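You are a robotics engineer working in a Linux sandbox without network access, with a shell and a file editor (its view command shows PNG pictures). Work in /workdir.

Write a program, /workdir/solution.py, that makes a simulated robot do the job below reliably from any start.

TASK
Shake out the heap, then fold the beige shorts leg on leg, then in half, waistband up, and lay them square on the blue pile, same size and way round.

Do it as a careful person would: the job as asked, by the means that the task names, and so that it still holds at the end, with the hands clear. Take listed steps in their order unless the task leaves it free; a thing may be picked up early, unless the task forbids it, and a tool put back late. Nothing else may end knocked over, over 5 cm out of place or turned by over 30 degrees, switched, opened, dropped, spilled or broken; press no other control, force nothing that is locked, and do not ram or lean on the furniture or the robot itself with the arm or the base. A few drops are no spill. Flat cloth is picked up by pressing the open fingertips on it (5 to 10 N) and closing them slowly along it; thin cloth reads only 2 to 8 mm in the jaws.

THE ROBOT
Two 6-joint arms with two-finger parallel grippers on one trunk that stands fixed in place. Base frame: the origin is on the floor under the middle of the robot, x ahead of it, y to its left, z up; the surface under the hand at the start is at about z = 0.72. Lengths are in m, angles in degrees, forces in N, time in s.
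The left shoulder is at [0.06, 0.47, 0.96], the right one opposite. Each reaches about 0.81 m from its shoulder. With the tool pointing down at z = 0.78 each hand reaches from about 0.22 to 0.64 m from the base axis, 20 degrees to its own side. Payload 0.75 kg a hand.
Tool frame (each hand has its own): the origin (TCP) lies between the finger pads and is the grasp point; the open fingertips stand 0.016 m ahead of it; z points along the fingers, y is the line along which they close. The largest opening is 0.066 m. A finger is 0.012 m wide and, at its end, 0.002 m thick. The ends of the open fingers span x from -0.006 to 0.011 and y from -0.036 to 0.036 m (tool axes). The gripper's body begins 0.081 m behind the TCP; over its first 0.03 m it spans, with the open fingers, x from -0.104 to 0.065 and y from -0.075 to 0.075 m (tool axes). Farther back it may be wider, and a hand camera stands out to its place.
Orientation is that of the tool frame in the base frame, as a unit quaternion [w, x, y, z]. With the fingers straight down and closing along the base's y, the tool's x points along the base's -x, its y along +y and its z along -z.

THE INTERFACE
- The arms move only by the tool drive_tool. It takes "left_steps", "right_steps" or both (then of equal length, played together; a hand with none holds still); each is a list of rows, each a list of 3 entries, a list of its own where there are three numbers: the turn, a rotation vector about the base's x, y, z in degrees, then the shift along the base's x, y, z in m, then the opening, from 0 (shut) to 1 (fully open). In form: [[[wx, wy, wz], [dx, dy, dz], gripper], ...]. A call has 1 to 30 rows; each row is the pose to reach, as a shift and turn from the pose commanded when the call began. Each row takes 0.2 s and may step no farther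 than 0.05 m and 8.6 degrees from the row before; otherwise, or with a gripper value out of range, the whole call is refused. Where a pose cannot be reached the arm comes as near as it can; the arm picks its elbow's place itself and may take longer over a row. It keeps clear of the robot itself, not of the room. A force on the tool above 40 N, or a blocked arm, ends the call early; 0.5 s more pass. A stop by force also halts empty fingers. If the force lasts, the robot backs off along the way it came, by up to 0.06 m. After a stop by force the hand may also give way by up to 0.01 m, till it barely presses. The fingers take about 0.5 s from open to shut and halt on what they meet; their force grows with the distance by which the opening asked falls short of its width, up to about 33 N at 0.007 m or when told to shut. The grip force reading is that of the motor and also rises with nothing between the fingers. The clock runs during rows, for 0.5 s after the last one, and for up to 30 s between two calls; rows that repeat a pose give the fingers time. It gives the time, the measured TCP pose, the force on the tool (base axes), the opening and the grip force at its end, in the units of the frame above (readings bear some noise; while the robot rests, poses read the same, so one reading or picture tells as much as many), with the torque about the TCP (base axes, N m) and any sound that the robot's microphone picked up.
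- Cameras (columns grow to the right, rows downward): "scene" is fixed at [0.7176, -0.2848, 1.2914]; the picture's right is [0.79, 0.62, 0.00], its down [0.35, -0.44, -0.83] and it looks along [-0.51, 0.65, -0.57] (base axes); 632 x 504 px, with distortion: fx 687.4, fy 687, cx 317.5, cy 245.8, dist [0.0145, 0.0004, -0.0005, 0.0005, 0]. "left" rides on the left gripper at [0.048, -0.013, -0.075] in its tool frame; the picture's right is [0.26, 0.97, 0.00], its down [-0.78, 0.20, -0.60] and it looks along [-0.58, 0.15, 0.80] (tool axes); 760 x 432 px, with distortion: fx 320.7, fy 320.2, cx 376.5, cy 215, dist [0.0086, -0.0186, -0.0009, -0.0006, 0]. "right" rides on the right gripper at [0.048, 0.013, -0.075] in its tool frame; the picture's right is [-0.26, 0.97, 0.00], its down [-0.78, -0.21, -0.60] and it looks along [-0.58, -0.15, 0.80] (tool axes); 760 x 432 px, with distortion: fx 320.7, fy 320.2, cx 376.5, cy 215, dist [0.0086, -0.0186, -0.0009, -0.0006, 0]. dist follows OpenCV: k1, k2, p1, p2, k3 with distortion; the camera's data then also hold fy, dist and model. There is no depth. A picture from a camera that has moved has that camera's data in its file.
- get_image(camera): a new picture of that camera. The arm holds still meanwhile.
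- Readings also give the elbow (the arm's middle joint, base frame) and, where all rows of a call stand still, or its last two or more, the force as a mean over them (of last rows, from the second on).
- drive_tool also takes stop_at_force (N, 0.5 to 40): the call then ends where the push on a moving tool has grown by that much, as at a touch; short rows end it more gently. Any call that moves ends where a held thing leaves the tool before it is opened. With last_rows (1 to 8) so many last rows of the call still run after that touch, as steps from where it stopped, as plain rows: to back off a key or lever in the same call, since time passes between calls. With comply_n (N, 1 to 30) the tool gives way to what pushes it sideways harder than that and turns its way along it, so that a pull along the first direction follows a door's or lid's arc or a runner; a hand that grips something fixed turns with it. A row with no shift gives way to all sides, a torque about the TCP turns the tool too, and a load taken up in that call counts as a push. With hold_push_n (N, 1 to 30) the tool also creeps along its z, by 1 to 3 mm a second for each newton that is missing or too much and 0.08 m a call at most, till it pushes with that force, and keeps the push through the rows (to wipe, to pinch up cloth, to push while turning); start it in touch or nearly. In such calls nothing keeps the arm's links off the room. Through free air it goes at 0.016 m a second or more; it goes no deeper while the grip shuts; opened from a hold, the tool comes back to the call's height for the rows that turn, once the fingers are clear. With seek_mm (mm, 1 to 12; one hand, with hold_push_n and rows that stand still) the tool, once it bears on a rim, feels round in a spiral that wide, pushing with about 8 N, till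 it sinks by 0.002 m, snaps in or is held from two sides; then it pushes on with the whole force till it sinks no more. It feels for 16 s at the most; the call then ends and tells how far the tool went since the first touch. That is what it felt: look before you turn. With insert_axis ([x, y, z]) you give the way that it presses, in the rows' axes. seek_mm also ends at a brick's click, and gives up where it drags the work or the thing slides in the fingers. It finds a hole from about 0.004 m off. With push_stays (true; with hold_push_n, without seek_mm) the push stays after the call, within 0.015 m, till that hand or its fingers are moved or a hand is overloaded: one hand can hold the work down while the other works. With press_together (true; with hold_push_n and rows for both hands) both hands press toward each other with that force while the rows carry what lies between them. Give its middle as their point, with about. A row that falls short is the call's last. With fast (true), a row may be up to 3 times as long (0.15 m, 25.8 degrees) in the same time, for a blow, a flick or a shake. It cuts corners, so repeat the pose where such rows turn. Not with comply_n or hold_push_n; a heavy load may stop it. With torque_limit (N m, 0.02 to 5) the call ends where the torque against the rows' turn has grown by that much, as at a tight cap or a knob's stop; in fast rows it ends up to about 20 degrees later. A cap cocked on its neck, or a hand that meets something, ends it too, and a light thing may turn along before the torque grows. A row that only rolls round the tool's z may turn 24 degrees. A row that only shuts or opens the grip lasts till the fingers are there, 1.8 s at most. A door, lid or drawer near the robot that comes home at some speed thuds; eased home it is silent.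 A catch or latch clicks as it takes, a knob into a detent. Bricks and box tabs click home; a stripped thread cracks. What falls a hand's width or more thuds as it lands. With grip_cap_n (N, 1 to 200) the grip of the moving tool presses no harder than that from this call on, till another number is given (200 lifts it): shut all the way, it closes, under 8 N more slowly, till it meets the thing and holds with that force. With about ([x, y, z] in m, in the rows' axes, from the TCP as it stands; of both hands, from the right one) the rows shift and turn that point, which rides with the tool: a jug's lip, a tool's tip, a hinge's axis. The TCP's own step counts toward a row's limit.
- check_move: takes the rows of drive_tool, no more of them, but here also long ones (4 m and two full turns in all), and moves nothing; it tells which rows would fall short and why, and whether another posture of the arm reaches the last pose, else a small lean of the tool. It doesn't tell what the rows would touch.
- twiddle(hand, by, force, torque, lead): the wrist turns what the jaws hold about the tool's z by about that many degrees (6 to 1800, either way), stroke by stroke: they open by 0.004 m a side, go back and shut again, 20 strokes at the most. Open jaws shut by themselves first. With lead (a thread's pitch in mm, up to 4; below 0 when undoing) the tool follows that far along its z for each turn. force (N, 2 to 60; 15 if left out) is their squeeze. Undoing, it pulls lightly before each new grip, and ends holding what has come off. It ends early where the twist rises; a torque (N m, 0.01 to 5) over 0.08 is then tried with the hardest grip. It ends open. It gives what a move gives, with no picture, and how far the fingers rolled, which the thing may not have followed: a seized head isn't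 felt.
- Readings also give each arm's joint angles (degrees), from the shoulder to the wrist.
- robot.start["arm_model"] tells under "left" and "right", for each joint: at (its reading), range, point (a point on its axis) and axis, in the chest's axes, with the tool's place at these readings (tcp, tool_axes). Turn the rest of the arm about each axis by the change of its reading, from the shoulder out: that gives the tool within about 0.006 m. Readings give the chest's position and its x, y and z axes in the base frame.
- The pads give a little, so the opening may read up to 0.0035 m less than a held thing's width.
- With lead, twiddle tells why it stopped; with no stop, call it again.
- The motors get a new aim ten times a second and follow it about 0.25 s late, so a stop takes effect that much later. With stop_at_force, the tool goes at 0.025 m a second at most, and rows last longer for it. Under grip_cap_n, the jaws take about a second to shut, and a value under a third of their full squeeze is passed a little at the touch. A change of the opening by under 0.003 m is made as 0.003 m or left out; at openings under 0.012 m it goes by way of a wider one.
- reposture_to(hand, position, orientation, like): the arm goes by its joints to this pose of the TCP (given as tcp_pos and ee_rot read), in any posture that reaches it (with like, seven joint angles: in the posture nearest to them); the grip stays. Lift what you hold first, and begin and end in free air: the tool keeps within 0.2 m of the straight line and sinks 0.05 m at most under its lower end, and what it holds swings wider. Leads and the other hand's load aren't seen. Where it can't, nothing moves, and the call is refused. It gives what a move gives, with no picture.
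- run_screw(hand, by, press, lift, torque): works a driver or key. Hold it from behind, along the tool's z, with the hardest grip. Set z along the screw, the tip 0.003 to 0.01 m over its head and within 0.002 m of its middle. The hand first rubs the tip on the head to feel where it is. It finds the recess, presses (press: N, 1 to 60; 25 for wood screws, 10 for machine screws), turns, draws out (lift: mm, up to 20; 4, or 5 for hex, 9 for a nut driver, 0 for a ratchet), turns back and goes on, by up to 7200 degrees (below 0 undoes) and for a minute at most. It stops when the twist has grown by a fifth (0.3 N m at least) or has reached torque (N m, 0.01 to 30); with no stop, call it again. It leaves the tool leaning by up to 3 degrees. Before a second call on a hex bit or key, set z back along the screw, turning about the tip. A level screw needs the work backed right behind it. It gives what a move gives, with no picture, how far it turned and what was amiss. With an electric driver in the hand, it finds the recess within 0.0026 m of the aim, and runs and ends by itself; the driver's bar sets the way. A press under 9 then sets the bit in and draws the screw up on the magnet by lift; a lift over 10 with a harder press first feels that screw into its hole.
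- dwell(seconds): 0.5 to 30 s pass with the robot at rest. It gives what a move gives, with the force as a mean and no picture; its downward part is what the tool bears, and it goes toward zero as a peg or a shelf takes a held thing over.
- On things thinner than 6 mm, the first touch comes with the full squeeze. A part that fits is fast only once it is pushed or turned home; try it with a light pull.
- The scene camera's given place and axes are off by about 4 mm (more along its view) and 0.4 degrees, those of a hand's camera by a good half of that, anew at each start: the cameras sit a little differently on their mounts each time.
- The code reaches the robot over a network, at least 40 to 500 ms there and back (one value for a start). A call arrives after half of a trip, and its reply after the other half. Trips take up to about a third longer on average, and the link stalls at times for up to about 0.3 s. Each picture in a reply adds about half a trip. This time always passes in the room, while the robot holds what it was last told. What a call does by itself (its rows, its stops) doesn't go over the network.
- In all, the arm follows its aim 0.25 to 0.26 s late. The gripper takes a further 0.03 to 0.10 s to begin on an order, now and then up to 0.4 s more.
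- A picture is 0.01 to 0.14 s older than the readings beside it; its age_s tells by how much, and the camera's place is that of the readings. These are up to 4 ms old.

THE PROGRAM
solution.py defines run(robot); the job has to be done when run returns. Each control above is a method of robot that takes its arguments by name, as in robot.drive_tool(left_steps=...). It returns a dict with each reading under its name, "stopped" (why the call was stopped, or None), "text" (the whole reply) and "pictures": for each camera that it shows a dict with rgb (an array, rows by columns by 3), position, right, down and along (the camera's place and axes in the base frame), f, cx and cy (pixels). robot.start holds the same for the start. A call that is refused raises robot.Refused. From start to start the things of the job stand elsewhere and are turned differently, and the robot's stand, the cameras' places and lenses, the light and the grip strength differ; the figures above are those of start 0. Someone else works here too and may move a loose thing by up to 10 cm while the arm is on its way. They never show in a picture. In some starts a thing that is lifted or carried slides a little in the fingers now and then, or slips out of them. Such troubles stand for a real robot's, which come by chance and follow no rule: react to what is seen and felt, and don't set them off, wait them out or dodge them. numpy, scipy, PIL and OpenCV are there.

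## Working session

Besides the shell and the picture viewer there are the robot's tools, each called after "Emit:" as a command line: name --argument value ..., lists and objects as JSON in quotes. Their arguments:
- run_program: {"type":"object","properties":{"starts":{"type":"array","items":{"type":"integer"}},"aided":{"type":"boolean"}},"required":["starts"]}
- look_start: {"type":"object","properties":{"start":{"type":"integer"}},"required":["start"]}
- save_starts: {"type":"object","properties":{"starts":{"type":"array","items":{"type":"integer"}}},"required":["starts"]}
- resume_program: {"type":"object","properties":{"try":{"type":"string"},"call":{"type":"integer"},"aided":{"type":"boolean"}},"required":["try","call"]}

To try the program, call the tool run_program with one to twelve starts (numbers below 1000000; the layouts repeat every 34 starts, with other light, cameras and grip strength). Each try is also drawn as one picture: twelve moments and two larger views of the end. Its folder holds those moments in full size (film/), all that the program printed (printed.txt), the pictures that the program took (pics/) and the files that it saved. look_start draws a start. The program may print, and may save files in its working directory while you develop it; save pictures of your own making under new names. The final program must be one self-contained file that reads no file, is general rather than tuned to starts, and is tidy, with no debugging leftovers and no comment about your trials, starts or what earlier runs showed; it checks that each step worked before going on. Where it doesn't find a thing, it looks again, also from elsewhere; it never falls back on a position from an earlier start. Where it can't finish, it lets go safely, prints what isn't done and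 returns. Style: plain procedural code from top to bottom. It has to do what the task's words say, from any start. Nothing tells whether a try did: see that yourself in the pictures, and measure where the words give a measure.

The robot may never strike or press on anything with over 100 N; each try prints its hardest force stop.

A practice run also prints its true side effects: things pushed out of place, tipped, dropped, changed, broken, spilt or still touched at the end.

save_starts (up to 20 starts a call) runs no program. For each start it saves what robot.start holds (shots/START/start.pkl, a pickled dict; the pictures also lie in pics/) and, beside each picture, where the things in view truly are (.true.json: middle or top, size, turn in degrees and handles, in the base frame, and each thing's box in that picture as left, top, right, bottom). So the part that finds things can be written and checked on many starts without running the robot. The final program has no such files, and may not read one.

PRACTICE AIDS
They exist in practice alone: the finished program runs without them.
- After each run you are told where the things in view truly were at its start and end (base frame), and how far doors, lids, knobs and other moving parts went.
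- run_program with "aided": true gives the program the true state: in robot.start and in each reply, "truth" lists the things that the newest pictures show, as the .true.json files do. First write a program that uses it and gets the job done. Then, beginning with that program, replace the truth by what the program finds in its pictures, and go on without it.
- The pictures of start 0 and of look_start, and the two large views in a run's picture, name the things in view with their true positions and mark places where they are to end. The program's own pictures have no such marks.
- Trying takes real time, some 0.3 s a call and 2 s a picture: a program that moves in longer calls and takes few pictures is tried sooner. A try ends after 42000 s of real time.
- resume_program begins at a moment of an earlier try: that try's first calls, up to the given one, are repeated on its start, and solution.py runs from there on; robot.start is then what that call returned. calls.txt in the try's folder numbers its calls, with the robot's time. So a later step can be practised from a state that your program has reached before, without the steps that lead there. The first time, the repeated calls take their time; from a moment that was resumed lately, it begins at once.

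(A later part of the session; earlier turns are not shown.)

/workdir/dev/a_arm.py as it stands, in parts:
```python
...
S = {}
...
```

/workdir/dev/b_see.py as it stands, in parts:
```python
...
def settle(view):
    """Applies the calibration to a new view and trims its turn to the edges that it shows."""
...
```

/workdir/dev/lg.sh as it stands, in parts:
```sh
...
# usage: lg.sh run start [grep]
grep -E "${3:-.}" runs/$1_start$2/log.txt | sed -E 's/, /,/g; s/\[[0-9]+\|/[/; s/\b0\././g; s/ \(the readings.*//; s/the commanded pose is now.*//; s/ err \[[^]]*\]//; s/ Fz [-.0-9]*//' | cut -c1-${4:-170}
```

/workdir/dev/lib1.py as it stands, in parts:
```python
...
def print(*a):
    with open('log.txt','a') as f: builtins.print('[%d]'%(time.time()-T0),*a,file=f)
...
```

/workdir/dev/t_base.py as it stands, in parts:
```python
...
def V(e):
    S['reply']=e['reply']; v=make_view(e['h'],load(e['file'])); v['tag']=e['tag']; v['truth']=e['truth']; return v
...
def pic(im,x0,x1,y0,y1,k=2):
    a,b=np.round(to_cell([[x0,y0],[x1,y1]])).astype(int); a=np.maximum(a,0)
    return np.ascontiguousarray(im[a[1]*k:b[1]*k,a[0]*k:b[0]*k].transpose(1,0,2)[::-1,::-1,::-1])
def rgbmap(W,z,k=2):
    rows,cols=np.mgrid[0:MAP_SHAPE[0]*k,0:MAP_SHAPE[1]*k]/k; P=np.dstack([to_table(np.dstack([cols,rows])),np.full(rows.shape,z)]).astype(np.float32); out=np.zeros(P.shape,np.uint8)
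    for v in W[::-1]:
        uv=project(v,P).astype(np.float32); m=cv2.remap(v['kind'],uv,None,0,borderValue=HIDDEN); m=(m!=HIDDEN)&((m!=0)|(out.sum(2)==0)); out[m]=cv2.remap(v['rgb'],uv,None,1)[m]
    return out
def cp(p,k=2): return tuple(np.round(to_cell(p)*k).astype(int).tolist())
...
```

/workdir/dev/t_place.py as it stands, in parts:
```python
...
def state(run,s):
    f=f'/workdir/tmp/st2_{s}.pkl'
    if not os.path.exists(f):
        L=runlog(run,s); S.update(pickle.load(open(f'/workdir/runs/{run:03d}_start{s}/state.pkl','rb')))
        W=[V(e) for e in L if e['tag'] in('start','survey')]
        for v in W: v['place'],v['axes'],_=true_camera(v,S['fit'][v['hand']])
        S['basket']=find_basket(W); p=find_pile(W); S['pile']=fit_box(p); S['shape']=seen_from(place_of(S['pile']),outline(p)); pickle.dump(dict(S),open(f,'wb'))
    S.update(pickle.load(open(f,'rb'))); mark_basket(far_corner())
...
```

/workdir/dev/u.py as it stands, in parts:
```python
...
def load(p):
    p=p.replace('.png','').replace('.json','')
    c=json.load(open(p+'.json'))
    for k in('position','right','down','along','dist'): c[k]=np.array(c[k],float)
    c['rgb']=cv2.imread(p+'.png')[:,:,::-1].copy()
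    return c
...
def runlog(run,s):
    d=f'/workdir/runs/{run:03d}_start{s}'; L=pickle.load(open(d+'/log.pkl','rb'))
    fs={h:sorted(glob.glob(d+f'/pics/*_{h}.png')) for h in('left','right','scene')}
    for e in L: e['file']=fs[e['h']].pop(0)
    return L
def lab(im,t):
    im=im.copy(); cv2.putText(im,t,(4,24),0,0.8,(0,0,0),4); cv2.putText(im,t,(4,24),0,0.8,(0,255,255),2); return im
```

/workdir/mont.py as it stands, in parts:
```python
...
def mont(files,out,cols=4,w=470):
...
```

Emit:
run_program --starts '[0,3,7,9,13,15,5,8,12,2,6,17]' --aided true

```text
start 0: the program ran to its end; ended at 560 s after 299 calls; force stops 1, the hardest at 40 N; side effects: none; picture: runs/029_start0/film.png
truly, at the start (base frame, m): beige shorts middle [0.449, 0.131, 0.753], its own corners (two of the hem, then the upper outer ends) [[0.403, 0.141, 0.721], [0.412, 0.012, 0.721], [0.517, 0.013, 0.726], [0.542, 0.161, 0.722]], the middle of its top edge [0.469, 0.055, 0.721], 18% lying open; folded blue shorts middle [0.417, 0.541, 0.752], turned -74.0 degrees; folded blue shorts middle [0.42, 0.548, 0.736], turned -77.0 degrees; pile board middle [0.419, 0.547, 0.724], turned -76.0 degrees; work basket middle [0.552, -0.249, 0.765], turned -9.0 degrees
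truly, at the end (base frame, m): beige shorts middle [0.486, 0.019, 0.736], its own corners (two of the hem, then the upper outer ends) [[0.576, 0.168, 0.721], [0.283, -0.217, 0.734], [0.377, -0.112, 0.729], [0.584, 0.052, 0.721]], the middle of its top edge [0.476, 0.024, 0.722], 43% lying open
dev stop

start 3: the program ran to its end; ended at 587 s after 299 calls; force stops 1, the hardest at 58 N; side effects: shorts is still touched; picture: runs/029_start3/film.png
truly, at the start (base frame, m): beige shorts middle [0.449, -0.019, 0.753], its own corners (two of the hem, then the upper outer ends) [[0.403, -0.009, 0.721], [0.412, -0.139, 0.721], [0.517, -0.137, 0.726], [0.542, 0.011, 0.722]], the middle of its top edge [0.469, -0.095, 0.721], 18% lying open; work basket middle [0.638, -0.421, 0.765], turned -3.0 degrees; folded blue shorts middle [0.458, 0.425, 0.752], turned -75.0 degrees
truly, at the end (base frame, m): beige shorts middle [0.466, 0.085, 0.749], its own corners (two of the hem, then the upper outer ends) [[0.198, 0.242, 0.723], [0.64, 0.039, 0.806], [0.414, 0.072, 0.759], [0.432, 0.226, 0.725]], the middle of its top edge [0.414, 0.13, 0.761], 33% lying open; folded blue shorts middle [0.458, 0.425, 0.752], turned -75.0 degrees; pile board middle [0.46, 0.431, 0.724], turned -76.0 degrees; folded blue shorts middle [0.461, 0.433, 0.736], turned -77.0 degrees
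dev stop

start 7: the program ran to its end; ended at 562 s after 289 calls; force stops 0; side effects: shorts is still touched; picture: runs/029_start7/film.png
truly, at the start (base frame, m): beige shorts middle [0.449, 0.181, 0.753], its own corners (two of the hem, then the upper outer ends) [[0.403, 0.191, 0.721], [0.412, 0.062, 0.721], [0.517, 0.063, 0.726], [0.542, 0.211, 0.722]], the middle of its top edge [0.469, 0.105, 0.721], 18% lying open; folded blue shorts middle [0.384, 0.602, 0.752], turned -78.0 degrees; work basket middle [0.63, -0.233, 0.765], turned -3.0 degrees; folded blue shorts middle [0.388, 0.609, 0.736], turned -80.0 degrees; pile board middle [0.387, 0.608, 0.724], turned -79.0 degrees
truly, at the end (base frame, m): beige shorts middle [0.455, 0.134, 0.747], its own corners (two of the hem, then the upper outer ends) [[0.251, 0.386, 0.723], [0.584, 0.039, 0.848], [0.563, 0.062, 0.843], [0.353, 0.132, 0.721]], the middle of its top edge [0.461, 0.044, 0.782], 31% lying open; work basket middle [0.821, -0.243, 0.765], turned 1.0 degrees
dev stop

start 9: the program ran to its end; ended at 576 s after 269 calls; force stops 0; side effects: none; picture: runs/029_start9/film.png
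truly, at the start (base frame, m): beige shorts middle [0.449, -0.019, 0.753], its own corners (two of the hem, then the upper outer ends) [[0.403, -0.009, 0.721], [0.412, -0.138, 0.721], [0.517, -0.137, 0.726], [0.542, 0.011, 0.722]], the middle of its top edge [0.469, -0.095, 0.721], 18% lying open; folded blue shorts middle [0.46, 0.416, 0.752], turned -79.0 degrees
truly, at the end (base frame, m): beige shorts middle [0.448, -0.067, 0.74], its own corners (two of the hem, then the upper outer ends) [[0.299, -0.251, 0.723], [0.493, 0.106, 0.722], [0.378, -0.066, 0.722], [0.533, -0.11, 0.723]], the middle of its top edge [0.467, 0.037, 0.723], 35% lying open
dev stop

start 13: the program ran to its end; ended at 579 s after 286 calls; force stops 1, the hardest at 40 N; side effects: shorts is still touched; picture: runs/029_start13/film.png
truly, at the start (base frame, m): beige shorts middle [0.511, 0.09, 0.753], its own corners (two of the hem, then the upper outer ends) [[0.557, 0.079, 0.721], [0.548, 0.209, 0.721], [0.443, 0.208, 0.726], [0.418, 0.059, 0.722]], the middle of its top edge [0.491, 0.165, 0.721], 18% lying open
truly, at the end (base frame, m): beige shorts middle [0.48, 0.162, 0.75], its own corners (two of the hem, then the upper outer ends) [[0.459, 0.151, 0.721], [0.23, 0.374, 0.733], [0.527, 0.105, 0.727], [0.674, 0.105, 0.82]], the middle of its top edge [0.661, 0.087, 0.761], 33% lying open
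dev stop

start 15: the program ran to its end; ended at 569 s after 274 calls; force stops 0; side effects: shorts is still touched; picture: runs/029_start15/film.png
truly, at the start (base frame, m): beige shorts middle [0.461, 0.09, 0.753], its own corners (two of the hem, then the upper outer ends) [[0.507, 0.079, 0.721], [0.498, 0.209, 0.721], [0.393, 0.208, 0.726], [0.368, 0.059, 0.722]], the middle of its top edge [0.441, 0.165, 0.721], 18% lying open; work basket middle [0.56, -0.238, 0.765], turned 9.0 degrees
truly, at the end (base frame, m): beige shorts middle [0.33, 0.018, 1.085], its own corners (two of the hem, then the upper outer ends) [[0.299, 0.114, 0.734], [0.293, 0.218, 1.208], [0.36, -0.151, 1.304], [0.381, -0.18, 0.987]], the middle of its top edge [0.375, -0.157, 1.166], 15% lying open
dev stop

start 5: the program ran to its end; ended at 549 s after 298 calls; force stops 1, the hardest at 40 N; side effects: none; picture: runs/029_start5/film.png
truly, at the start (base frame, m): beige shorts middle [0.449, -0.019, 0.753], its own corners (two of the hem, then the upper outer ends) [[0.403, -0.009, 0.721], [0.412, -0.139, 0.721], [0.517, -0.137, 0.726], [0.542, 0.011, 0.722]], the middle of its top edge [0.469, -0.095, 0.721], 18% lying open; folded blue shorts middle [0.441, 0.371, 0.752], turned -110.0 degrees; pile board middle [0.447, 0.375, 0.724], turned -111.0 degrees; folded blue shorts middle [0.449, 0.375, 0.736], turned -112.0 degrees
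truly, at the end (base frame, m): beige shorts middle [0.418, 0.404, 0.779], its own corners (two of the hem, then the upper outer ends) [[0.423, 0.246, 0.77], [0.43, 0.275, 0.772], [0.5, 0.29, 0.786], [0.537, 0.311, 0.771]], the middle of its top edge [0.601, 0.43, 0.777], 27% lying open; folded blue shorts middle [0.441, 0.372, 0.752], turned -110.0 degrees; folded blue shorts middle [0.449, 0.375, 0.736], turned -112.0 degrees; pile board middle [0.447, 0.375, 0.724], turned -111.0 degrees; work basket middle [0.616, -0.392, 0.765], turned -3.0 degrees
Not done: the folded shorts lie 2.7 cm off the pile.

start 8: the program ran to its end; ended at 560 s after 315 calls; force stops 0; side effects: shorts is still touched; picture: runs/029_start8/film.png
truly, at the start (base frame, m): beige shorts middle [0.449, 0.081, 0.753], its own corners (two of the hem, then the upper outer ends) [[0.403, 0.091, 0.721], [0.412, -0.039, 0.721], [0.517, -0.037, 0.726], [0.542, 0.111, 0.722]], the middle of its top edge [0.469, 0.005, 0.721], 18% lying open; folded blue shorts middle [0.391, 0.533, 0.752], turned -85.0 degrees; folded blue shorts middle [0.396, 0.54, 0.736], turned -88.0 degrees; pile board middle [0.394, 0.539, 0.724], turned -87.0 degrees; work basket middle [0.58, -0.293, 0.765], turned 5.0 degrees
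truly, at the end (base frame, m): beige shorts middle [0.424, 0.251, 0.751], its own corners (two of the hem, then the upper outer ends) [[0.575, 0.194, 0.862], [0.297, 0.347, 0.721], [0.432, 0.36, 0.721], [0.284, 0.134, 0.74]], the middle of its top edge [0.326, 0.312, 0.733], 33% lying open; pile board middle [0.394, 0.539, 0.724], turned -87.0 degrees; folded blue shorts middle [0.391, 0.534, 0.752], turned -85.0 degrees; folded blue shorts middle [0.396, 0.54, 0.736], turned -88.0 degrees
dev stop

start 12: the program ran to its end; ended at 572 s after 304 calls; force stops 0; side effects: none; picture: runs/029_start12/film.png
truly, at the start (base frame, m): beige shorts middle [0.449, 0.031, 0.753], its own corners (two of the hem, then the upper outer ends) [[0.403, 0.041, 0.721], [0.412, -0.088, 0.721], [0.517, -0.087, 0.726], [0.542, 0.061, 0.722]], the middle of its top edge [0.469, -0.045, 0.721], 18% lying open; folded blue shorts middle [0.403, 0.417, 0.752], turned -100.0 degrees; work basket middle [0.649, -0.315, 0.765], turned -17.0 degrees; folded blue shorts middle [0.41, 0.422, 0.736], turned -103.0 degrees; pile board middle [0.408, 0.421, 0.724], turned -101.0 degrees
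truly, at the end (base frame, m): beige shorts middle [0.493, 0.028, 0.727], its own corners (two of the hem, then the upper outer ends) [[0.298, 0.236, 0.728], [0.74, 0.226, 0.721], [0.655, -0.198, 0.725], [0.321, -0.195, 0.736]], the middle of its top edge [0.512, -0.188, 0.726], 79% lying open
dev stop

start 2: the program ran to its end; ended at 571 s after 311 calls; force stops 1, the hardest at 40 N; side effects: shorts is still touched; picture: runs/029_start2/film.png
truly, at the start (base frame, m): beige shorts middle [0.461, -0.061, 0.753], its own corners (two of the hem, then the upper outer ends) [[0.507, -0.071, 0.721], [0.498, 0.059, 0.721], [0.393, 0.057, 0.726], [0.368, -0.091, 0.722]], the middle of its top edge [0.441, 0.015, 0.721], 18% lying open; work basket middle [0.628, -0.385, 0.765], turned -24.0 degrees
truly, at the end (base frame, m): beige shorts middle [0.349, 0.021, 1.124], its own corners (two of the hem, then the upper outer ends) [[0.332, -0.149, 1.102], [0.341, -0.108, 0.847], [0.332, 0.19, 0.996], [0.343, 0.191, 1.311]], the middle of its top edge [0.323, 0.195, 1.126], 16% lying open
dev stop

start 6: the program ran to its end; ended at 564 s after 245 calls; force stops 0; side effects: none; picture: runs/029_start6/film.png
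truly, at the start (base frame, m): beige shorts middle [0.411, 0.189, 0.753], its own corners (two of the hem, then the upper outer ends) [[0.457, 0.179, 0.721], [0.448, 0.309, 0.721], [0.343, 0.307, 0.726], [0.318, 0.159, 0.722]], the middle of its top edge [0.391, 0.265, 0.721], 18% lying open; work basket middle [0.573, -0.131, 0.765], turned -9.0 degrees; folded blue shorts middle [0.401, 0.631, 0.752], turned -74.0 degrees; pile board middle [0.403, 0.637, 0.724], turned -75.0 degrees; folded blue shorts middle [0.404, 0.638, 0.736], turned -76.0 degrees
truly, at the end (base frame, m): beige shorts middle [0.413, 0.05, 0.734], its own corners (two of the hem, then the upper outer ends) [[0.316, -0.095, 0.742], [0.499, 0.282, 0.722], [0.521, 0.268, 0.723], [0.442, 0.05, 0.722]], the middle of its top edge [0.567, 0.136, 0.725], 38% lying open; pile board middle [0.403, 0.637, 0.724], turned -75.0 degrees; folded blue shorts middle [0.4, 0.632, 0.752], turned -74.0 degrees; folded blue shorts middle [0.404, 0.639, 0.736], turned -76.0 degrees
dev stop

start 17: the program ran to its end; ended at 568 s after 288 calls; force stops 0; side effects: shorts is still touched; picture: runs/029_start17/film.png
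truly, at the start (base frame, m): beige shorts middle [0.461, -0.061, 0.753], its own corners (two of the hem, then the upper outer ends) [[0.507, -0.071, 0.721], [0.498, 0.059, 0.721], [0.393, 0.057, 0.726], [0.368, -0.091, 0.722]], the middle of its top edge [0.441, 0.015, 0.721], 18% lying open; folded blue shorts middle [0.387, 0.389, 0.752], turned -101.0 degrees; folded blue shorts middle [0.393, 0.394, 0.736], turned -103.0 degrees; pile board middle [0.392, 0.394, 0.724], turned -102.0 degrees
truly, at the end (base frame, m): beige shorts middle [0.375, 0.138, 0.754], its own corners (two of the hem, then the upper outer ends) [[0.613, 0.042, 0.848], [0.363, 0.213, 0.722], [0.299, 0.175, 0.725], [0.396, 0.085, 0.721]], the middle of its top edge [0.348, 0.2, 0.732], 36% lying open; pile board middle [0.391, 0.394, 0.724], turned -102.0 degrees; folded blue shorts middle [0.386, 0.39, 0.752], turned -101.0 degrees; folded blue shorts middle [0.393, 0.395, 0.736], turned -103.0 degrees
dev stop
```

```bash
cd /workdir/runs; for s in 5 8 12 2 6 17; do echo "== $s"; grep -E "\] (PASS|RESULT|FORCED|SOFT|stacked|flat|misfit|folded|VISION|no tool|REFUSED|NO LOOK)" 029_start$s/log.txt | sed -E 's/^\[[0-9]+\|([0-9]+)\.[0-9]\]/\1/; s/flat \[.*\] \[.*\]/flat/; s/folded \[.*\] grip \[.*\]/folded/; s/VISION WRONG.*/VW/; s/\] \[0\.[0-9]+, 0\.[0-9]+, 0\.75[0-9]\]//' | cut -c1-70 | tr '\n' ';'; echo; done
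```

```text
== 5
24 PASS 0;94 flat 0.363 0.942;120 flat 0.378 0.965;136 no tool {'left': array([ 0.566, -0.016])};169 misfit 0.028;227 folded 0.048;227 SOFT 0.048;253 folded 0.035;269 PASS 1;391 flat 0.373 0.976;418 flat 0.378 0.975;465 misfit 0.017;506 folded 0.03;529 stacked [-0.014, 0.006, -4.187] 0.027 [0.441, 0.372, 0.752];529 RESULT the folded shorts lie 2.7 cm off the pile;
== 8
25 PASS 0;128 flat 0.366 0.955;153 flat 0.365 0.959;178 flat 0.371 0.97;224 misfit 0.013;253 folded 0.034;253 SOFT 0.034;277 folded 0.022;299 stacked [-0.002, 0.001, -1.681] 0.006 [0.39, 0.534, 0.752];299 RESULT None;310 FORCED True;323 PASS 1;330 VW;402 PASS 2;409 VW;431 VW;452 VW;525 PASS 3;532 VW;
== 12
26 PASS 0;89 flat 0.363 0.946;116 flat 0.372 0.959;161 misfit 0.014;189 folded 0.019;189 SOFT 0.019;213 folded 0.03;235 stacked [-0.004, -0.004, -1.807] 0.009 [0.403, 0.417, 0.752];235 RESULT None;245 FORCED True;258 PASS 1;266 VW;338 PASS 2;346 VW;427 flat 0.45 0.876;456 PASS 3;463 VW;488 VW;509 VW;
== 2
26 PASS 0;91 flat 0.367 0.955;117 flat 0.386 0.968;162 misfit 0.014;220 folded 0.016;241 stacked [-0.024, 0.013, -8.491] 0.051 [0.447, 0.387, 0.752];241 RESULT the folded shorts lie 5.1 cm off the pile;253 FORCED True;265 PASS 1;273 VW;297 VW;329 flat 0.334 0.769;351 PASS 2;358 VW;388 VW;420 flat 0.44 0.572;444 PASS 3;451 VW;554 VW;
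== 6
35 PASS 0;115 flat 0.37 0.929;148 flat 0.382 0.947;203 misfit 0.02;263 folded 0.028;294 stacked [0.003, -0.005, 0.879] 0.008 [0.4, 0.631, 0.752];294 RESULT None;308 FORCED True;323 PASS 1;425 PASS 2;434 VW;526 PASS 3;
== 17
25 PASS 0;97 flat 0.37 0.938;124 flat 0.379 0.969;172 misfit 0.014;201 folded 0.017;225 stacked [-0.007, -0.004, 0.017] 0.006 [0.386, 0.39, 0.752];225 RESULT None;237 FORCED True;254 PASS 1;262 VW;285 VW;307 VW;383 PASS 2;391 VW;417 VW;454 flat 0.391 0.735;480 PASS 3;487 VW;513 VW;
```

```bash
cd /workdir/runs; for s in 0 3 7 9 13 15; do echo "== $s"; grep -E "\] (PASS|FORCED|EXP|flat|VISION|no tool|REFUSED|NO LOOK)" 029_start$s/log.txt | sed -E 's/^\[[0-9]+\|([0-9]+)\.[0-9]\] EXP [LR]//; s/^\[[0-9]+\|([0-9]+)\.[0-9]\]/\1/; s/flat \[.*\] \[.*\]/flat/; s/VISION WRONG.*/VW/; s/ fan3 /a/; s/ fan16 /b/' | cut -c1-70 | tr '\n' ';'; echo; done
```

```text
== 0
26 PASS 0;114 flat 0.347 0.895;141 flat 0.376 0.918;141 FORCED R;141 PASS 1; -80anone ; -80bnone ; -125anone ; -125bnone ; -35anone ; -35bnone ; 10anone ; 10bnone ; 55anone ; 55bnone ; 100anone ; 100bnone ; 145anone ; 145bnone ;318 PASS 2;326 VW;399 PASS 3;406 VW;487 flat 0.396 0.848;512 flat 0.433 0.836;536 PASS 4;543 VW;
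== 3
27 PASS 0;133 flat 0.379 0.961;160 flat 0.37 0.969;160 FORCED L;160 PASS 1; -80anone ; -80bgood 4.7; -125anone ; -125bnone ;234 PASS 2;239 VW;259 VW;337 PASS 3;344 VW;405 flat 0.397 0.863;431 flat 0.437 0.84;461 PASS 4;468 VW;548 PASS 5;556 VW;
== 7
25 PASS 0;112 flat 0.348 0.892;138 flat 0.376 0.913;138 FORCED L;138 PASS 1; -80anone ; -80bnone ; -125anone ; -125bnone ;211 VW; -35afalse 6.8; -35bnone ; 10anone ;236 VW; 10bfalse 5.1; 55anone ;257 VW; 55bfalse 6.2; 100anone ; 100bnone ; 145anone ; 145bnone ;316 PASS 2;323 VW;401 PASS 3;409 VW;431 VW;452 VW;529 PASS 4;536 VW;
== 9
29 PASS 0;101 flat 0.376 0.951;130 flat 0.376 0.966;130 FORCED L;130 PASS 1; -80anone ;168 VW; -80bfalse 4.7; -125anone ; -125bnone ; -35anone ; -35bnone ; 10anone ; 10bnone ; 55anone ;268 VW; 55bfalse 4.9;288 VW; 100afalse 4.6;291 VW; 100bfalse 5.3;311 VW; 145afalse 5.3;315 VW; 145bfalse 5.3;331 PASS 2;340 VW;419 PASS 3;427 VW;455 VW;512 VW;545 flat 0.445 0.723;572 PASS 4;
== 13
28 PASS 0;98 flat 0.339 0.899;125 flat 0.371 0.883;155 flat 0.382 0.904;155 FORCED R;155 PASS 1; -80anone ; -80bnone ; -125anone ; -125bgood 2.7; -35anone ; -35bnone ; 10anone ; 10bnone ; 55anone ; 55bnone ; 100anone ; 100bnone ; 145anone ; 145bnone ; -125anone ; -125bnone ;374 PASS 2;381 VW;462 PASS 3;470 VW;545 PASS 4;553 VW;
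== 15
28 PASS 0;92 flat 0.371 0.962;120 flat 0.386 0.938;120 FORCED R;120 PASS 1; -80agood 4.3; -125agood 4.3; -35agood 5.6; 10agood 5.0; 55agood 2.3; 100agood 3.2; 145anone ; 145bnone ; 100anone ; 100bnone ;314 PASS 2;322 VW;378 VW;409 flat 0.344 0.614;423 PASS 3;430 VW;456 VW;489 flat 0.496 0.649;516 PASS 4;523 VW;
```

```bash
cd /workdir/dev; cat > t_heap.py <<'EOF'
from t_base import *
ims=[]
for d in sorted(glob.glob('/workdir/runs/%s_start*'%sys.argv[1])):
    s=int(d.split('start')[1]); L=runlog(int(d.split('/')[-1][:3]),s); st=pickle.load(open(d+'/state.pkl','rb')); S.update(st); n=0
    if len(sys.argv)>2 and str(s) not in sys.argv[2].split(','): continue
    for j,e in enumerate(L):
        if e['tag']=='heap' and 'corners' in e:
            n+=1
            if e['t']>120:
                W=[settle(V(x)) for x in L[j-1:j+1]]; im=rgbmap(W,.728); t=e['truth']['beige shorts']
                for p,col in zip(t['own_corners']+[t['neck']],[(0,0,255),(0,0,255),(255,0,0),(255,0,0),(255,0,255)]): cv2.circle(im,cp(p),7,col,2)
                for i,c in enumerate(e['corners'][:3]): cv2.drawMarker(im,cp(c['point']),(0,0,0),0,[26,14,8,6][i],2)
                ims.append(lab(pic(im,.18,.85,-.33,.36),'%d %.0f'%(s,e['t'])))
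print(len(ims)); mont(ims,'/workdir/tmp/a.png',8,245)
EOF
timeout 500 python3 t_heap.py 029 8,12,2,6,17,3,7
```

```text
37
```

View /workdir/tmp/a.png

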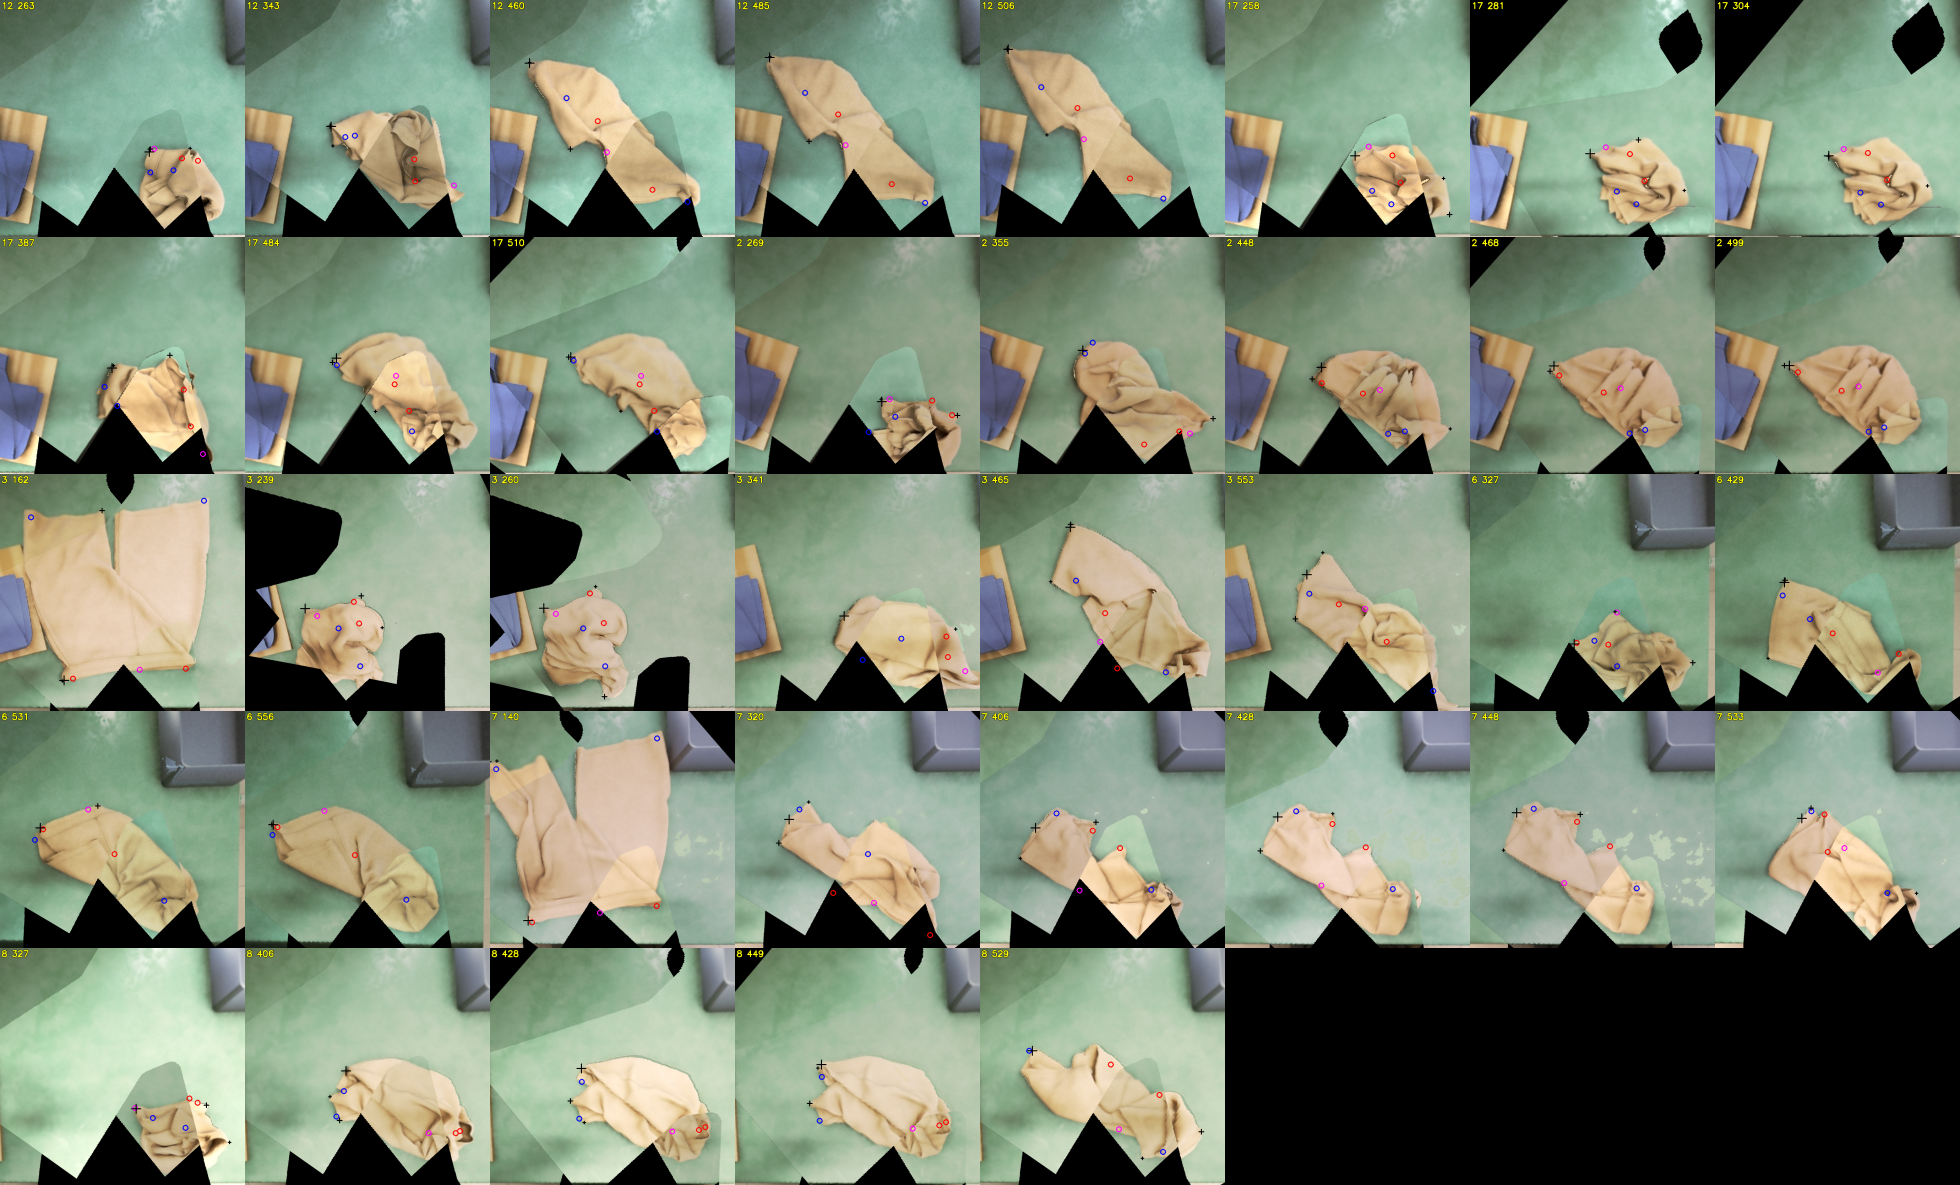

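```bash
cd /workdir/dev; cat > t_fan4.py <<'EOF'
from t_base import *
ims=[]
for s in map(int,sys.argv[2].split(',')):
    d='/workdir/runs/%s_start%d'%(sys.argv[1],s); L=runlog(int(sys.argv[1]),s); st=pickle.load(open(d+'/state.pkl','rb')); S.update(st); n=0
    for j,e in enumerate(L):
        if e['tag']=='fan3' and n<8:
            n+=1
            W=[settle(V(e))]; im=rgbmap(W,.728); t=e['truth']['beige shorts']
            for p,col in zip(t['own_corners']+[t['neck']],[(0,0,255),(0,0,255),(255,0,0),(255,0,0),(255,0,255)]): cv2.circle(im,cp(p),7,col,2)
            ims.append(lab(pic(im,.18,.72,-.2,.42),'%d %.0f %s'%(s,e['t'],(e.get('exp') or ('',('',)))[1][0])))
    ims+=[ims[-1]*0]*(8-n)
print(len(ims)); mont(ims,'/workdir/tmp/a.png',8,245)
EOF
timeout 500 python3 t_fan4.py 029 0,13,15,7,9,3
```

```text
48
```

View /workdir/tmp/a.png

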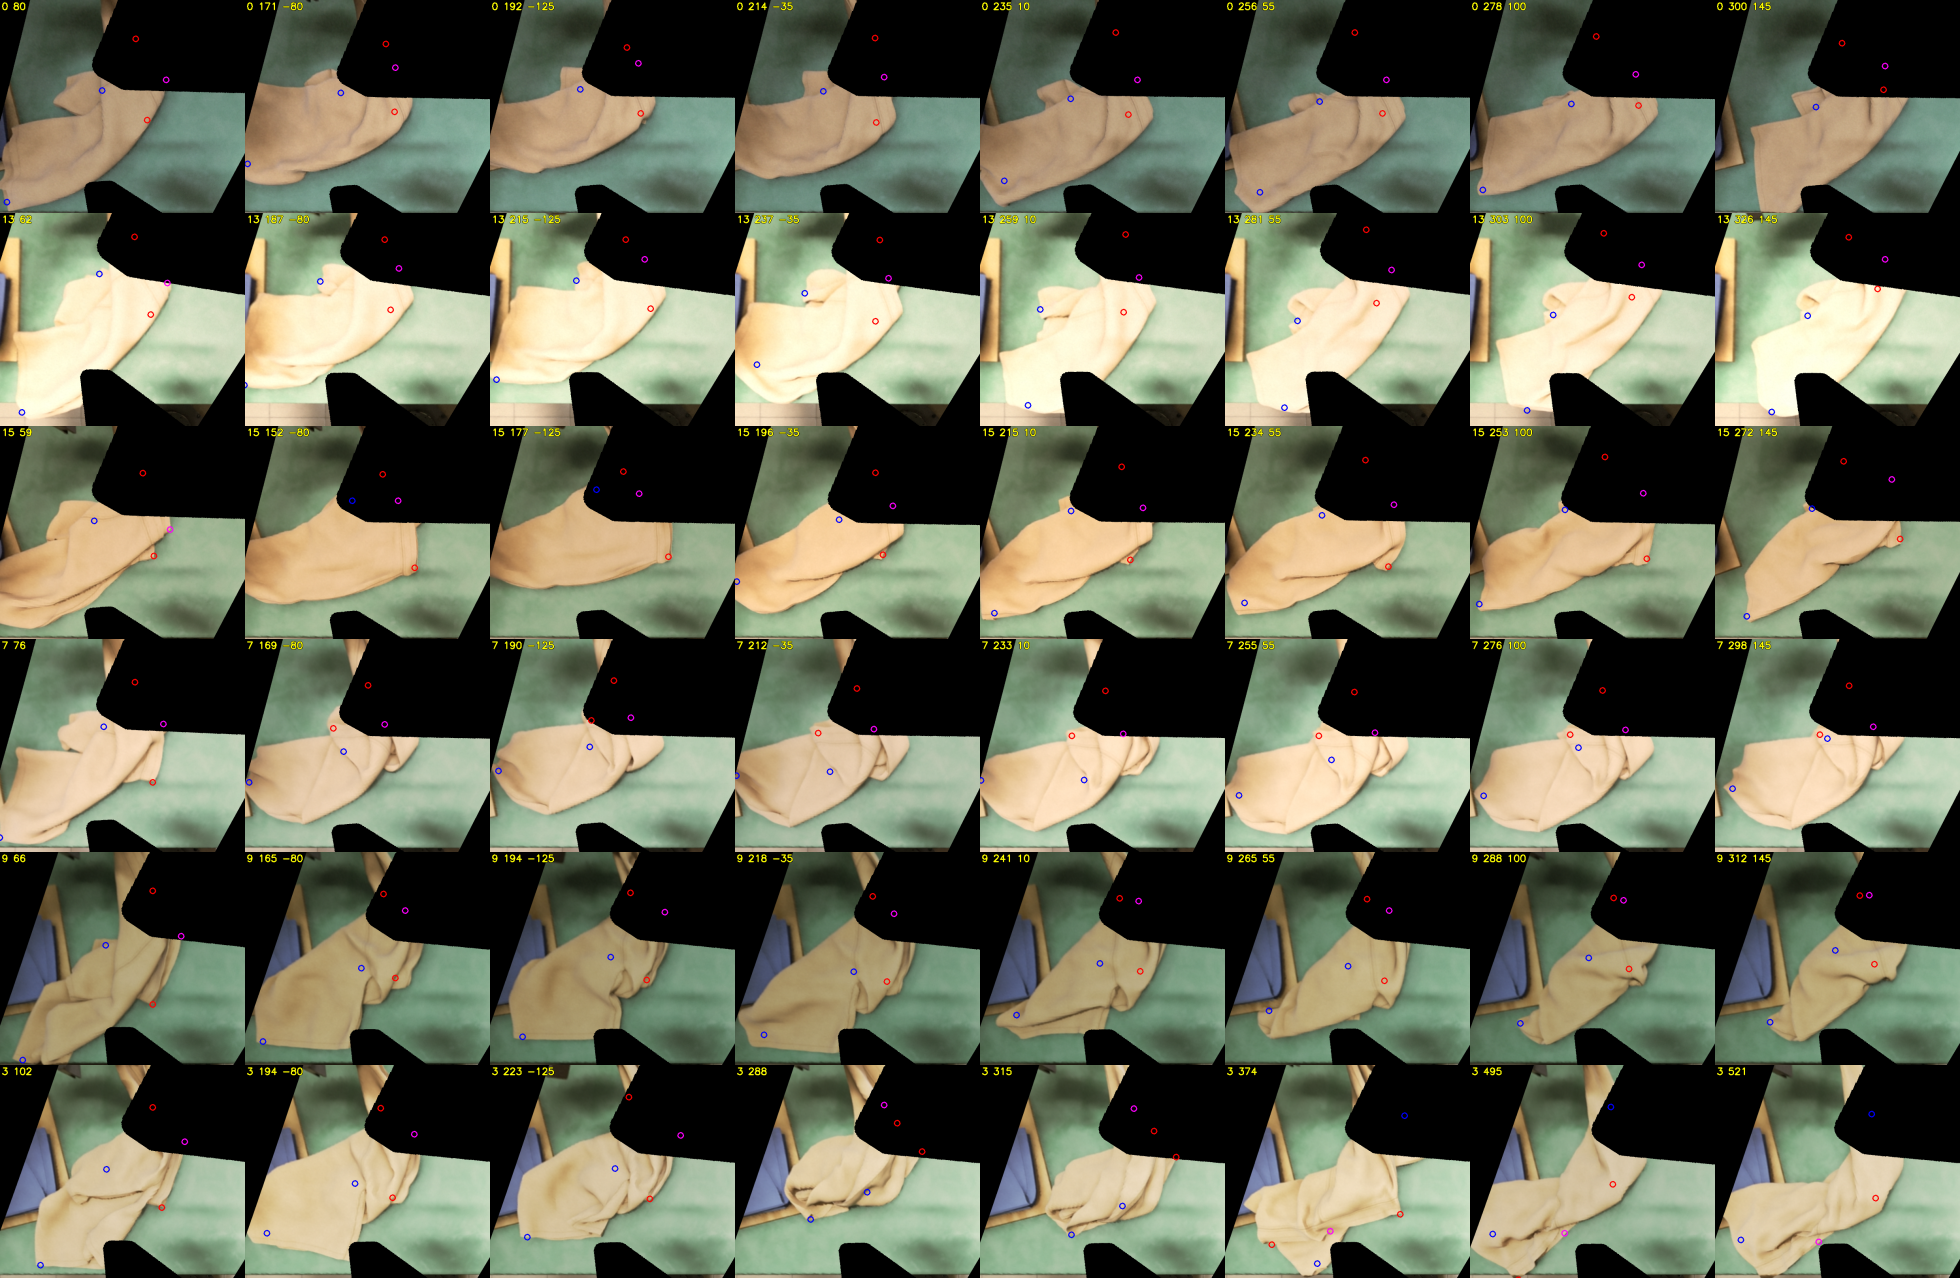

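```bash
cd /workdir/runs; for s in 0 3 7 9 13 15 5 8 12 2 6 17; do echo -n "== $s: "; awk '/\] flat /{exit} {print}' 029_start$s/log.txt | grep -E "\] +(TRUTH (heap|fan)|lift|STOPPED|VISION|no tool)" | sed -E 's/^\[[0-9]+\|([0-9]+)\.[0-9]\] +/\1 /; s/TRUTH ([a-z0-9]+) .*/\1/; s/lift (l|r)[a-z]* .* w ([0-9.]+) g.*/\1:\2/; s/STOPPED.*(limit|left the tool).*/STOP/' | tr '\n' ';'; echo; done; grep -v TRUTH 029_start2/log.txt | awk -F'[|\\]]' '$2>160 && $2<243' | cut -c1-210
```

```text
== 0: 31 heap;42 l:5.0;51 heap;60 STOP;63 l:3.4;79 fan3;82 fan16;93 r:3.1;
== 3: 35 heap;45 l:7.0;55 heap;66 l:5.8;74 heap;85 l:3.2;101 fan3;112 r:1.9;
== 7: 30 heap;41 l:6.7;50 heap;61 l:3.9;76 fan3;91 r:3.0;
== 9: 37 heap;49 l:3.0;66 fan3;75 STOP;79 r:2.0;
== 13: 33 heap;42 STOP;46 l:3.9;62 fan3;65 fan16;76 r:3.6;
== 15: 33 heap;44 l:2.7;59 fan3;71 r:2.7;
== 5: 32 heap;42 l:3.2;57 fan3;60 fan16;67 STOP;73 r:2.5;
== 8: 30 heap;41 l:4.6;51 heap;61 l:4.2;70 heap;81 l:3.8;96 fan3;107 r:2.7;
== 12: 32 heap;43 l:3.0;58 fan3;69 r:2.7;
== 2: 32 heap;41 l:3.0;56 fan3;62 STOP;70 r:2.4;
== 6: 42 heap;54 l:3.0;72 fan3;90 r:2.1;
== 17: 33 heap;48 l:2.7;63 fan3;75 r:2.2;
[871|162.0] along [0.008, -0.014, 0.0]
[871|162.0] doubled [0.609, 0.05, 102.354] [[-0.017, -0.002], [0.017, 0.266]] true [[0.226, 0.215], [0.2, 0.272], [-0.266, 0.17], [-0.25, 0.194], [-0.259, 0.008]]
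[871|162.0] misfit 0.014
[871|162.0] bites [([0.575, 0.025], (-28, 32)), ([0.39, 0.019], (12, 44))]
[876|167.7] track [0.0, 0.0] 0.961
[877|167.7] track [-2.0, 0.0] 0.999
[878|169.1] low left [0.561, 0.034, 0.755] err [-3, 2, -9] r [0.6, 1.1, 0.2] Fz 5.6 w 65.9 g 0.1
[878|169.1] low right [0.375, 0.01, 0.76] err [1, -2, -4] r [-0.0, 0.0, -0.2] Fz 5.5 w 65.9 g 0.0
[900|171.2] press left [0.57, 0.028, 0.742] err [6, -4, -1] r [0.2, -1.4, -0.8] Fz 13.3 w 65.9 g 0.1
[900|171.2] press right [0.38, 0.018, 0.743] err [6, 6, 0] r [-0.6, -1.3, -0.1] Fz 11.7 w 65.9 g 0.0
[976|178.8] shut left [0.563, 0.02, 0.743] err [1, -11, -1] r [0.6, -2.0, -0.0] Fz 2.5 w 3.2 g 33.3
[976|178.8] shut right [0.385, 0.017, 0.745] err [9, 4, 1] r [-0.4, -1.2, -0.0] Fz 3.5 w 8.1 g 21.7
[997|180.5] lift left [0.558, 0.029, 0.759] err [-4, -3, -28] r [-0.2, 0.7, 0.2] Fz -10.8 w 3.5 g 14.0
[997|180.5] lift right [0.38, 0.013, 0.769] err [3, 0, -19] r [0.3, 0.5, -0.5] Fz -10.7 w 7.3 g 19.4
[1045|186.8] low left [0.554, 0.028, 0.755] err [1, -1, -10] r [-0.0, -0.1, 0.1] Fz 5.5 w 65.9 g 0.1
[1066|189.0] press left [0.559, 0.024, 0.742] err [6, -6, -1] r [0.3, -2.0, -0.7] Fz 12.3 w 65.9 g 0.0
[1103|192.1] shut left [0.555, 0.019, 0.743] err [4, -11, 0] r [0.5, -2.2, 0.0] Fz 5.1 w 4.9 g 22.3
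[1122|193.7] lift left [0.548, 0.029, 0.757] err [-3, -1, -30] r [-0.3, 0.8, -0.0] Fz -9.6 w 4.6 g 12.3
[1196|200.3] low left [0.546, 0.029, 0.758] err [4, 1, -6] r [-0.3, -0.8, -0.6] Fz 4.8 w 65.6 g 0.1
[1221|202.5] press left [0.547, 0.025, 0.742] err [4, -2, -1] r [0.5, -1.0, -0.7] Fz 12.6 w 65.6 g 0.0
[1254|205.1] shut left [0.54, 0.017, 0.743] err [-1, -10, 0] r [1.1, -1.2, -0.1] Fz 2.0 w 5.7 g 21.2
[1275|206.7] lift left [0.533, 0.026, 0.759] err [-7, -1, -28] r [0.2, 1.6, 0.9] Fz -8.9 w 5.7 g 14.0
[1328|211.5] shake left [0.571, 0.103, 1.163] err [-1, -5, -15] r [-1.4, -0.1, 0.4] Fz -12.5 w 5.7 g 13.3
[1328|211.5] shake right [0.53, -0.049, 1.171] err [0, 14, -6] r [-2.5, -0.1, -0.1] Fz -13.2 w 7.0 g 17.8
[1332|211.5] hung left [0.571, 0.103, 1.163] err [-1, -5, -15] r [-1.4, -0.1, 0.4] Fz -12.5 w 5.7 g 13.3
[1332|211.5] hung right [0.53, -0.049, 1.171] err [0, 14, -6] r [-2.5, -0.1, -0.1] Fz -13.2 w 7.0 g 17.8
[1332|211.5] span 0.164 0.146
[1374|215.3] over left [0.386, 0.154, 0.754] err [2, -2, -5] r [0.1, -1.2, -0.3] Fz -3.7 w 5.7 g 13.5
[1374|215.3] over right [0.343, -0.001, 0.755] err [2, 8, -4] r [-0.8, -0.9, -0.5] Fz -0.5 w 7.3 g 18.4
[1374|215.3] place [0.4, 0.205, -15.0]
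[1446|220.5] folded [0.457, 0.057, -12.0] grip [-0.088, 0.08] 0.016
[1529|227.1] towed 0.0 aim [0.488, 0.285, -49.917] hand [0.485, 0.28, 0.8] seen [0.454, 0.169, -60.917] grip [-0.082, 0.08]
[1551|228.7] towed 0.001 aim [0.504, 0.369, -53.984] hand [0.503, 0.366, 0.791] seen [0.472, 0.25, -60.984] grip [-0.086, 0.083]
[1571|230.2] towed 0.001 aim [0.488, 0.439, -47.606] hand [0.492, 0.439, 0.793] seen [0.468, 0.322, -58.606] grip [-0.087, 0.081]
[1588|231.4] towed 0.016 aim [0.446, 0.486, -40.047] hand [0.445, 0.486, 0.796] seen [0.451, 0.367, -43.047] grip [-0.086, 0.083]
[1608|232.7] towed 0.026 aim [0.403, 0.512, -29.001] hand [0.404, 0.513, 0.798] seen [0.436, 0.393, -32.001] grip [-0.091, 0.085]
[1622|233.7] towed 0.031 aim [0.376, 0.524, -23.639] hand [0.379, 0.524, 0.8] seen [0.425, 0.406, -28.639] grip [-0.097, 0.082]
[1671|241.9] stacked [-0.024, 0.013, -8.491] 0.051 [0.447, 0.387, 0.752]
[1671|241.9] RESULT the folded shorts lie 5.1 cm off the pile
```

```bash
cd /workdir/dev; cat t_top.py; timeout 400 python3 t_top.py 029 2,5,8,12,17,6 doubled,folded,end 0.26,0.32 8 245
```

```text
from t_base import *
run=int(sys.argv[1]); want=sys.argv[3].split(','); box=list(map(float,sys.argv[4].split(','))); ims=[]
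for s in map(int,sys.argv[2].split(',')):
    L=runlog(run,s); S['fit']=pickle.load(open(f'/workdir/runs/{run:03d}_start{s}/state.pkl','rb'))['fit']; groups=[]; last=None
    for e in L:
        if e['tag'] in want and e['h']!='scene':
            if e['tag']!=last: groups.append([])
            groups[-1].append(e)
        last=e['tag']
    for g in groups:
        W=[settle(V(e)) for e in g]; z=0.77 if g[0]['tag'] in('end','pile','check') else 0.726; im=rgbmap(W,z); t=g[-1]['truth'].get('beige shorts'); c=np.array(t['centre'][:2])
        if z>.75: c=np.array(g[-1]['truth']['pile board']['centre'][:2])
        for i,p in enumerate(t['own_corners']): cv2.circle(im,cp(p),4,[(255,255,0),(0,255,255),(255,0,0),(255,0,255)][i],1)
        ims.append(lab(cv2.resize(pic(np.pad(im,((0,200),(0,200),(0,0))),max(c[0]-box[0],.08),max(c[0]-box[0],.08)+2*box[0],c[1]-box[1],c[1]+box[1]),(int(box[1]*2000),int(box[0]*2000))),'%d %s %.0f'%(s,g[0]['tag'],g[0]['t'])))
mont(ims,'/workdir/tmp/a.png',int(sys.argv[5]),int(sys.argv[6]))
```

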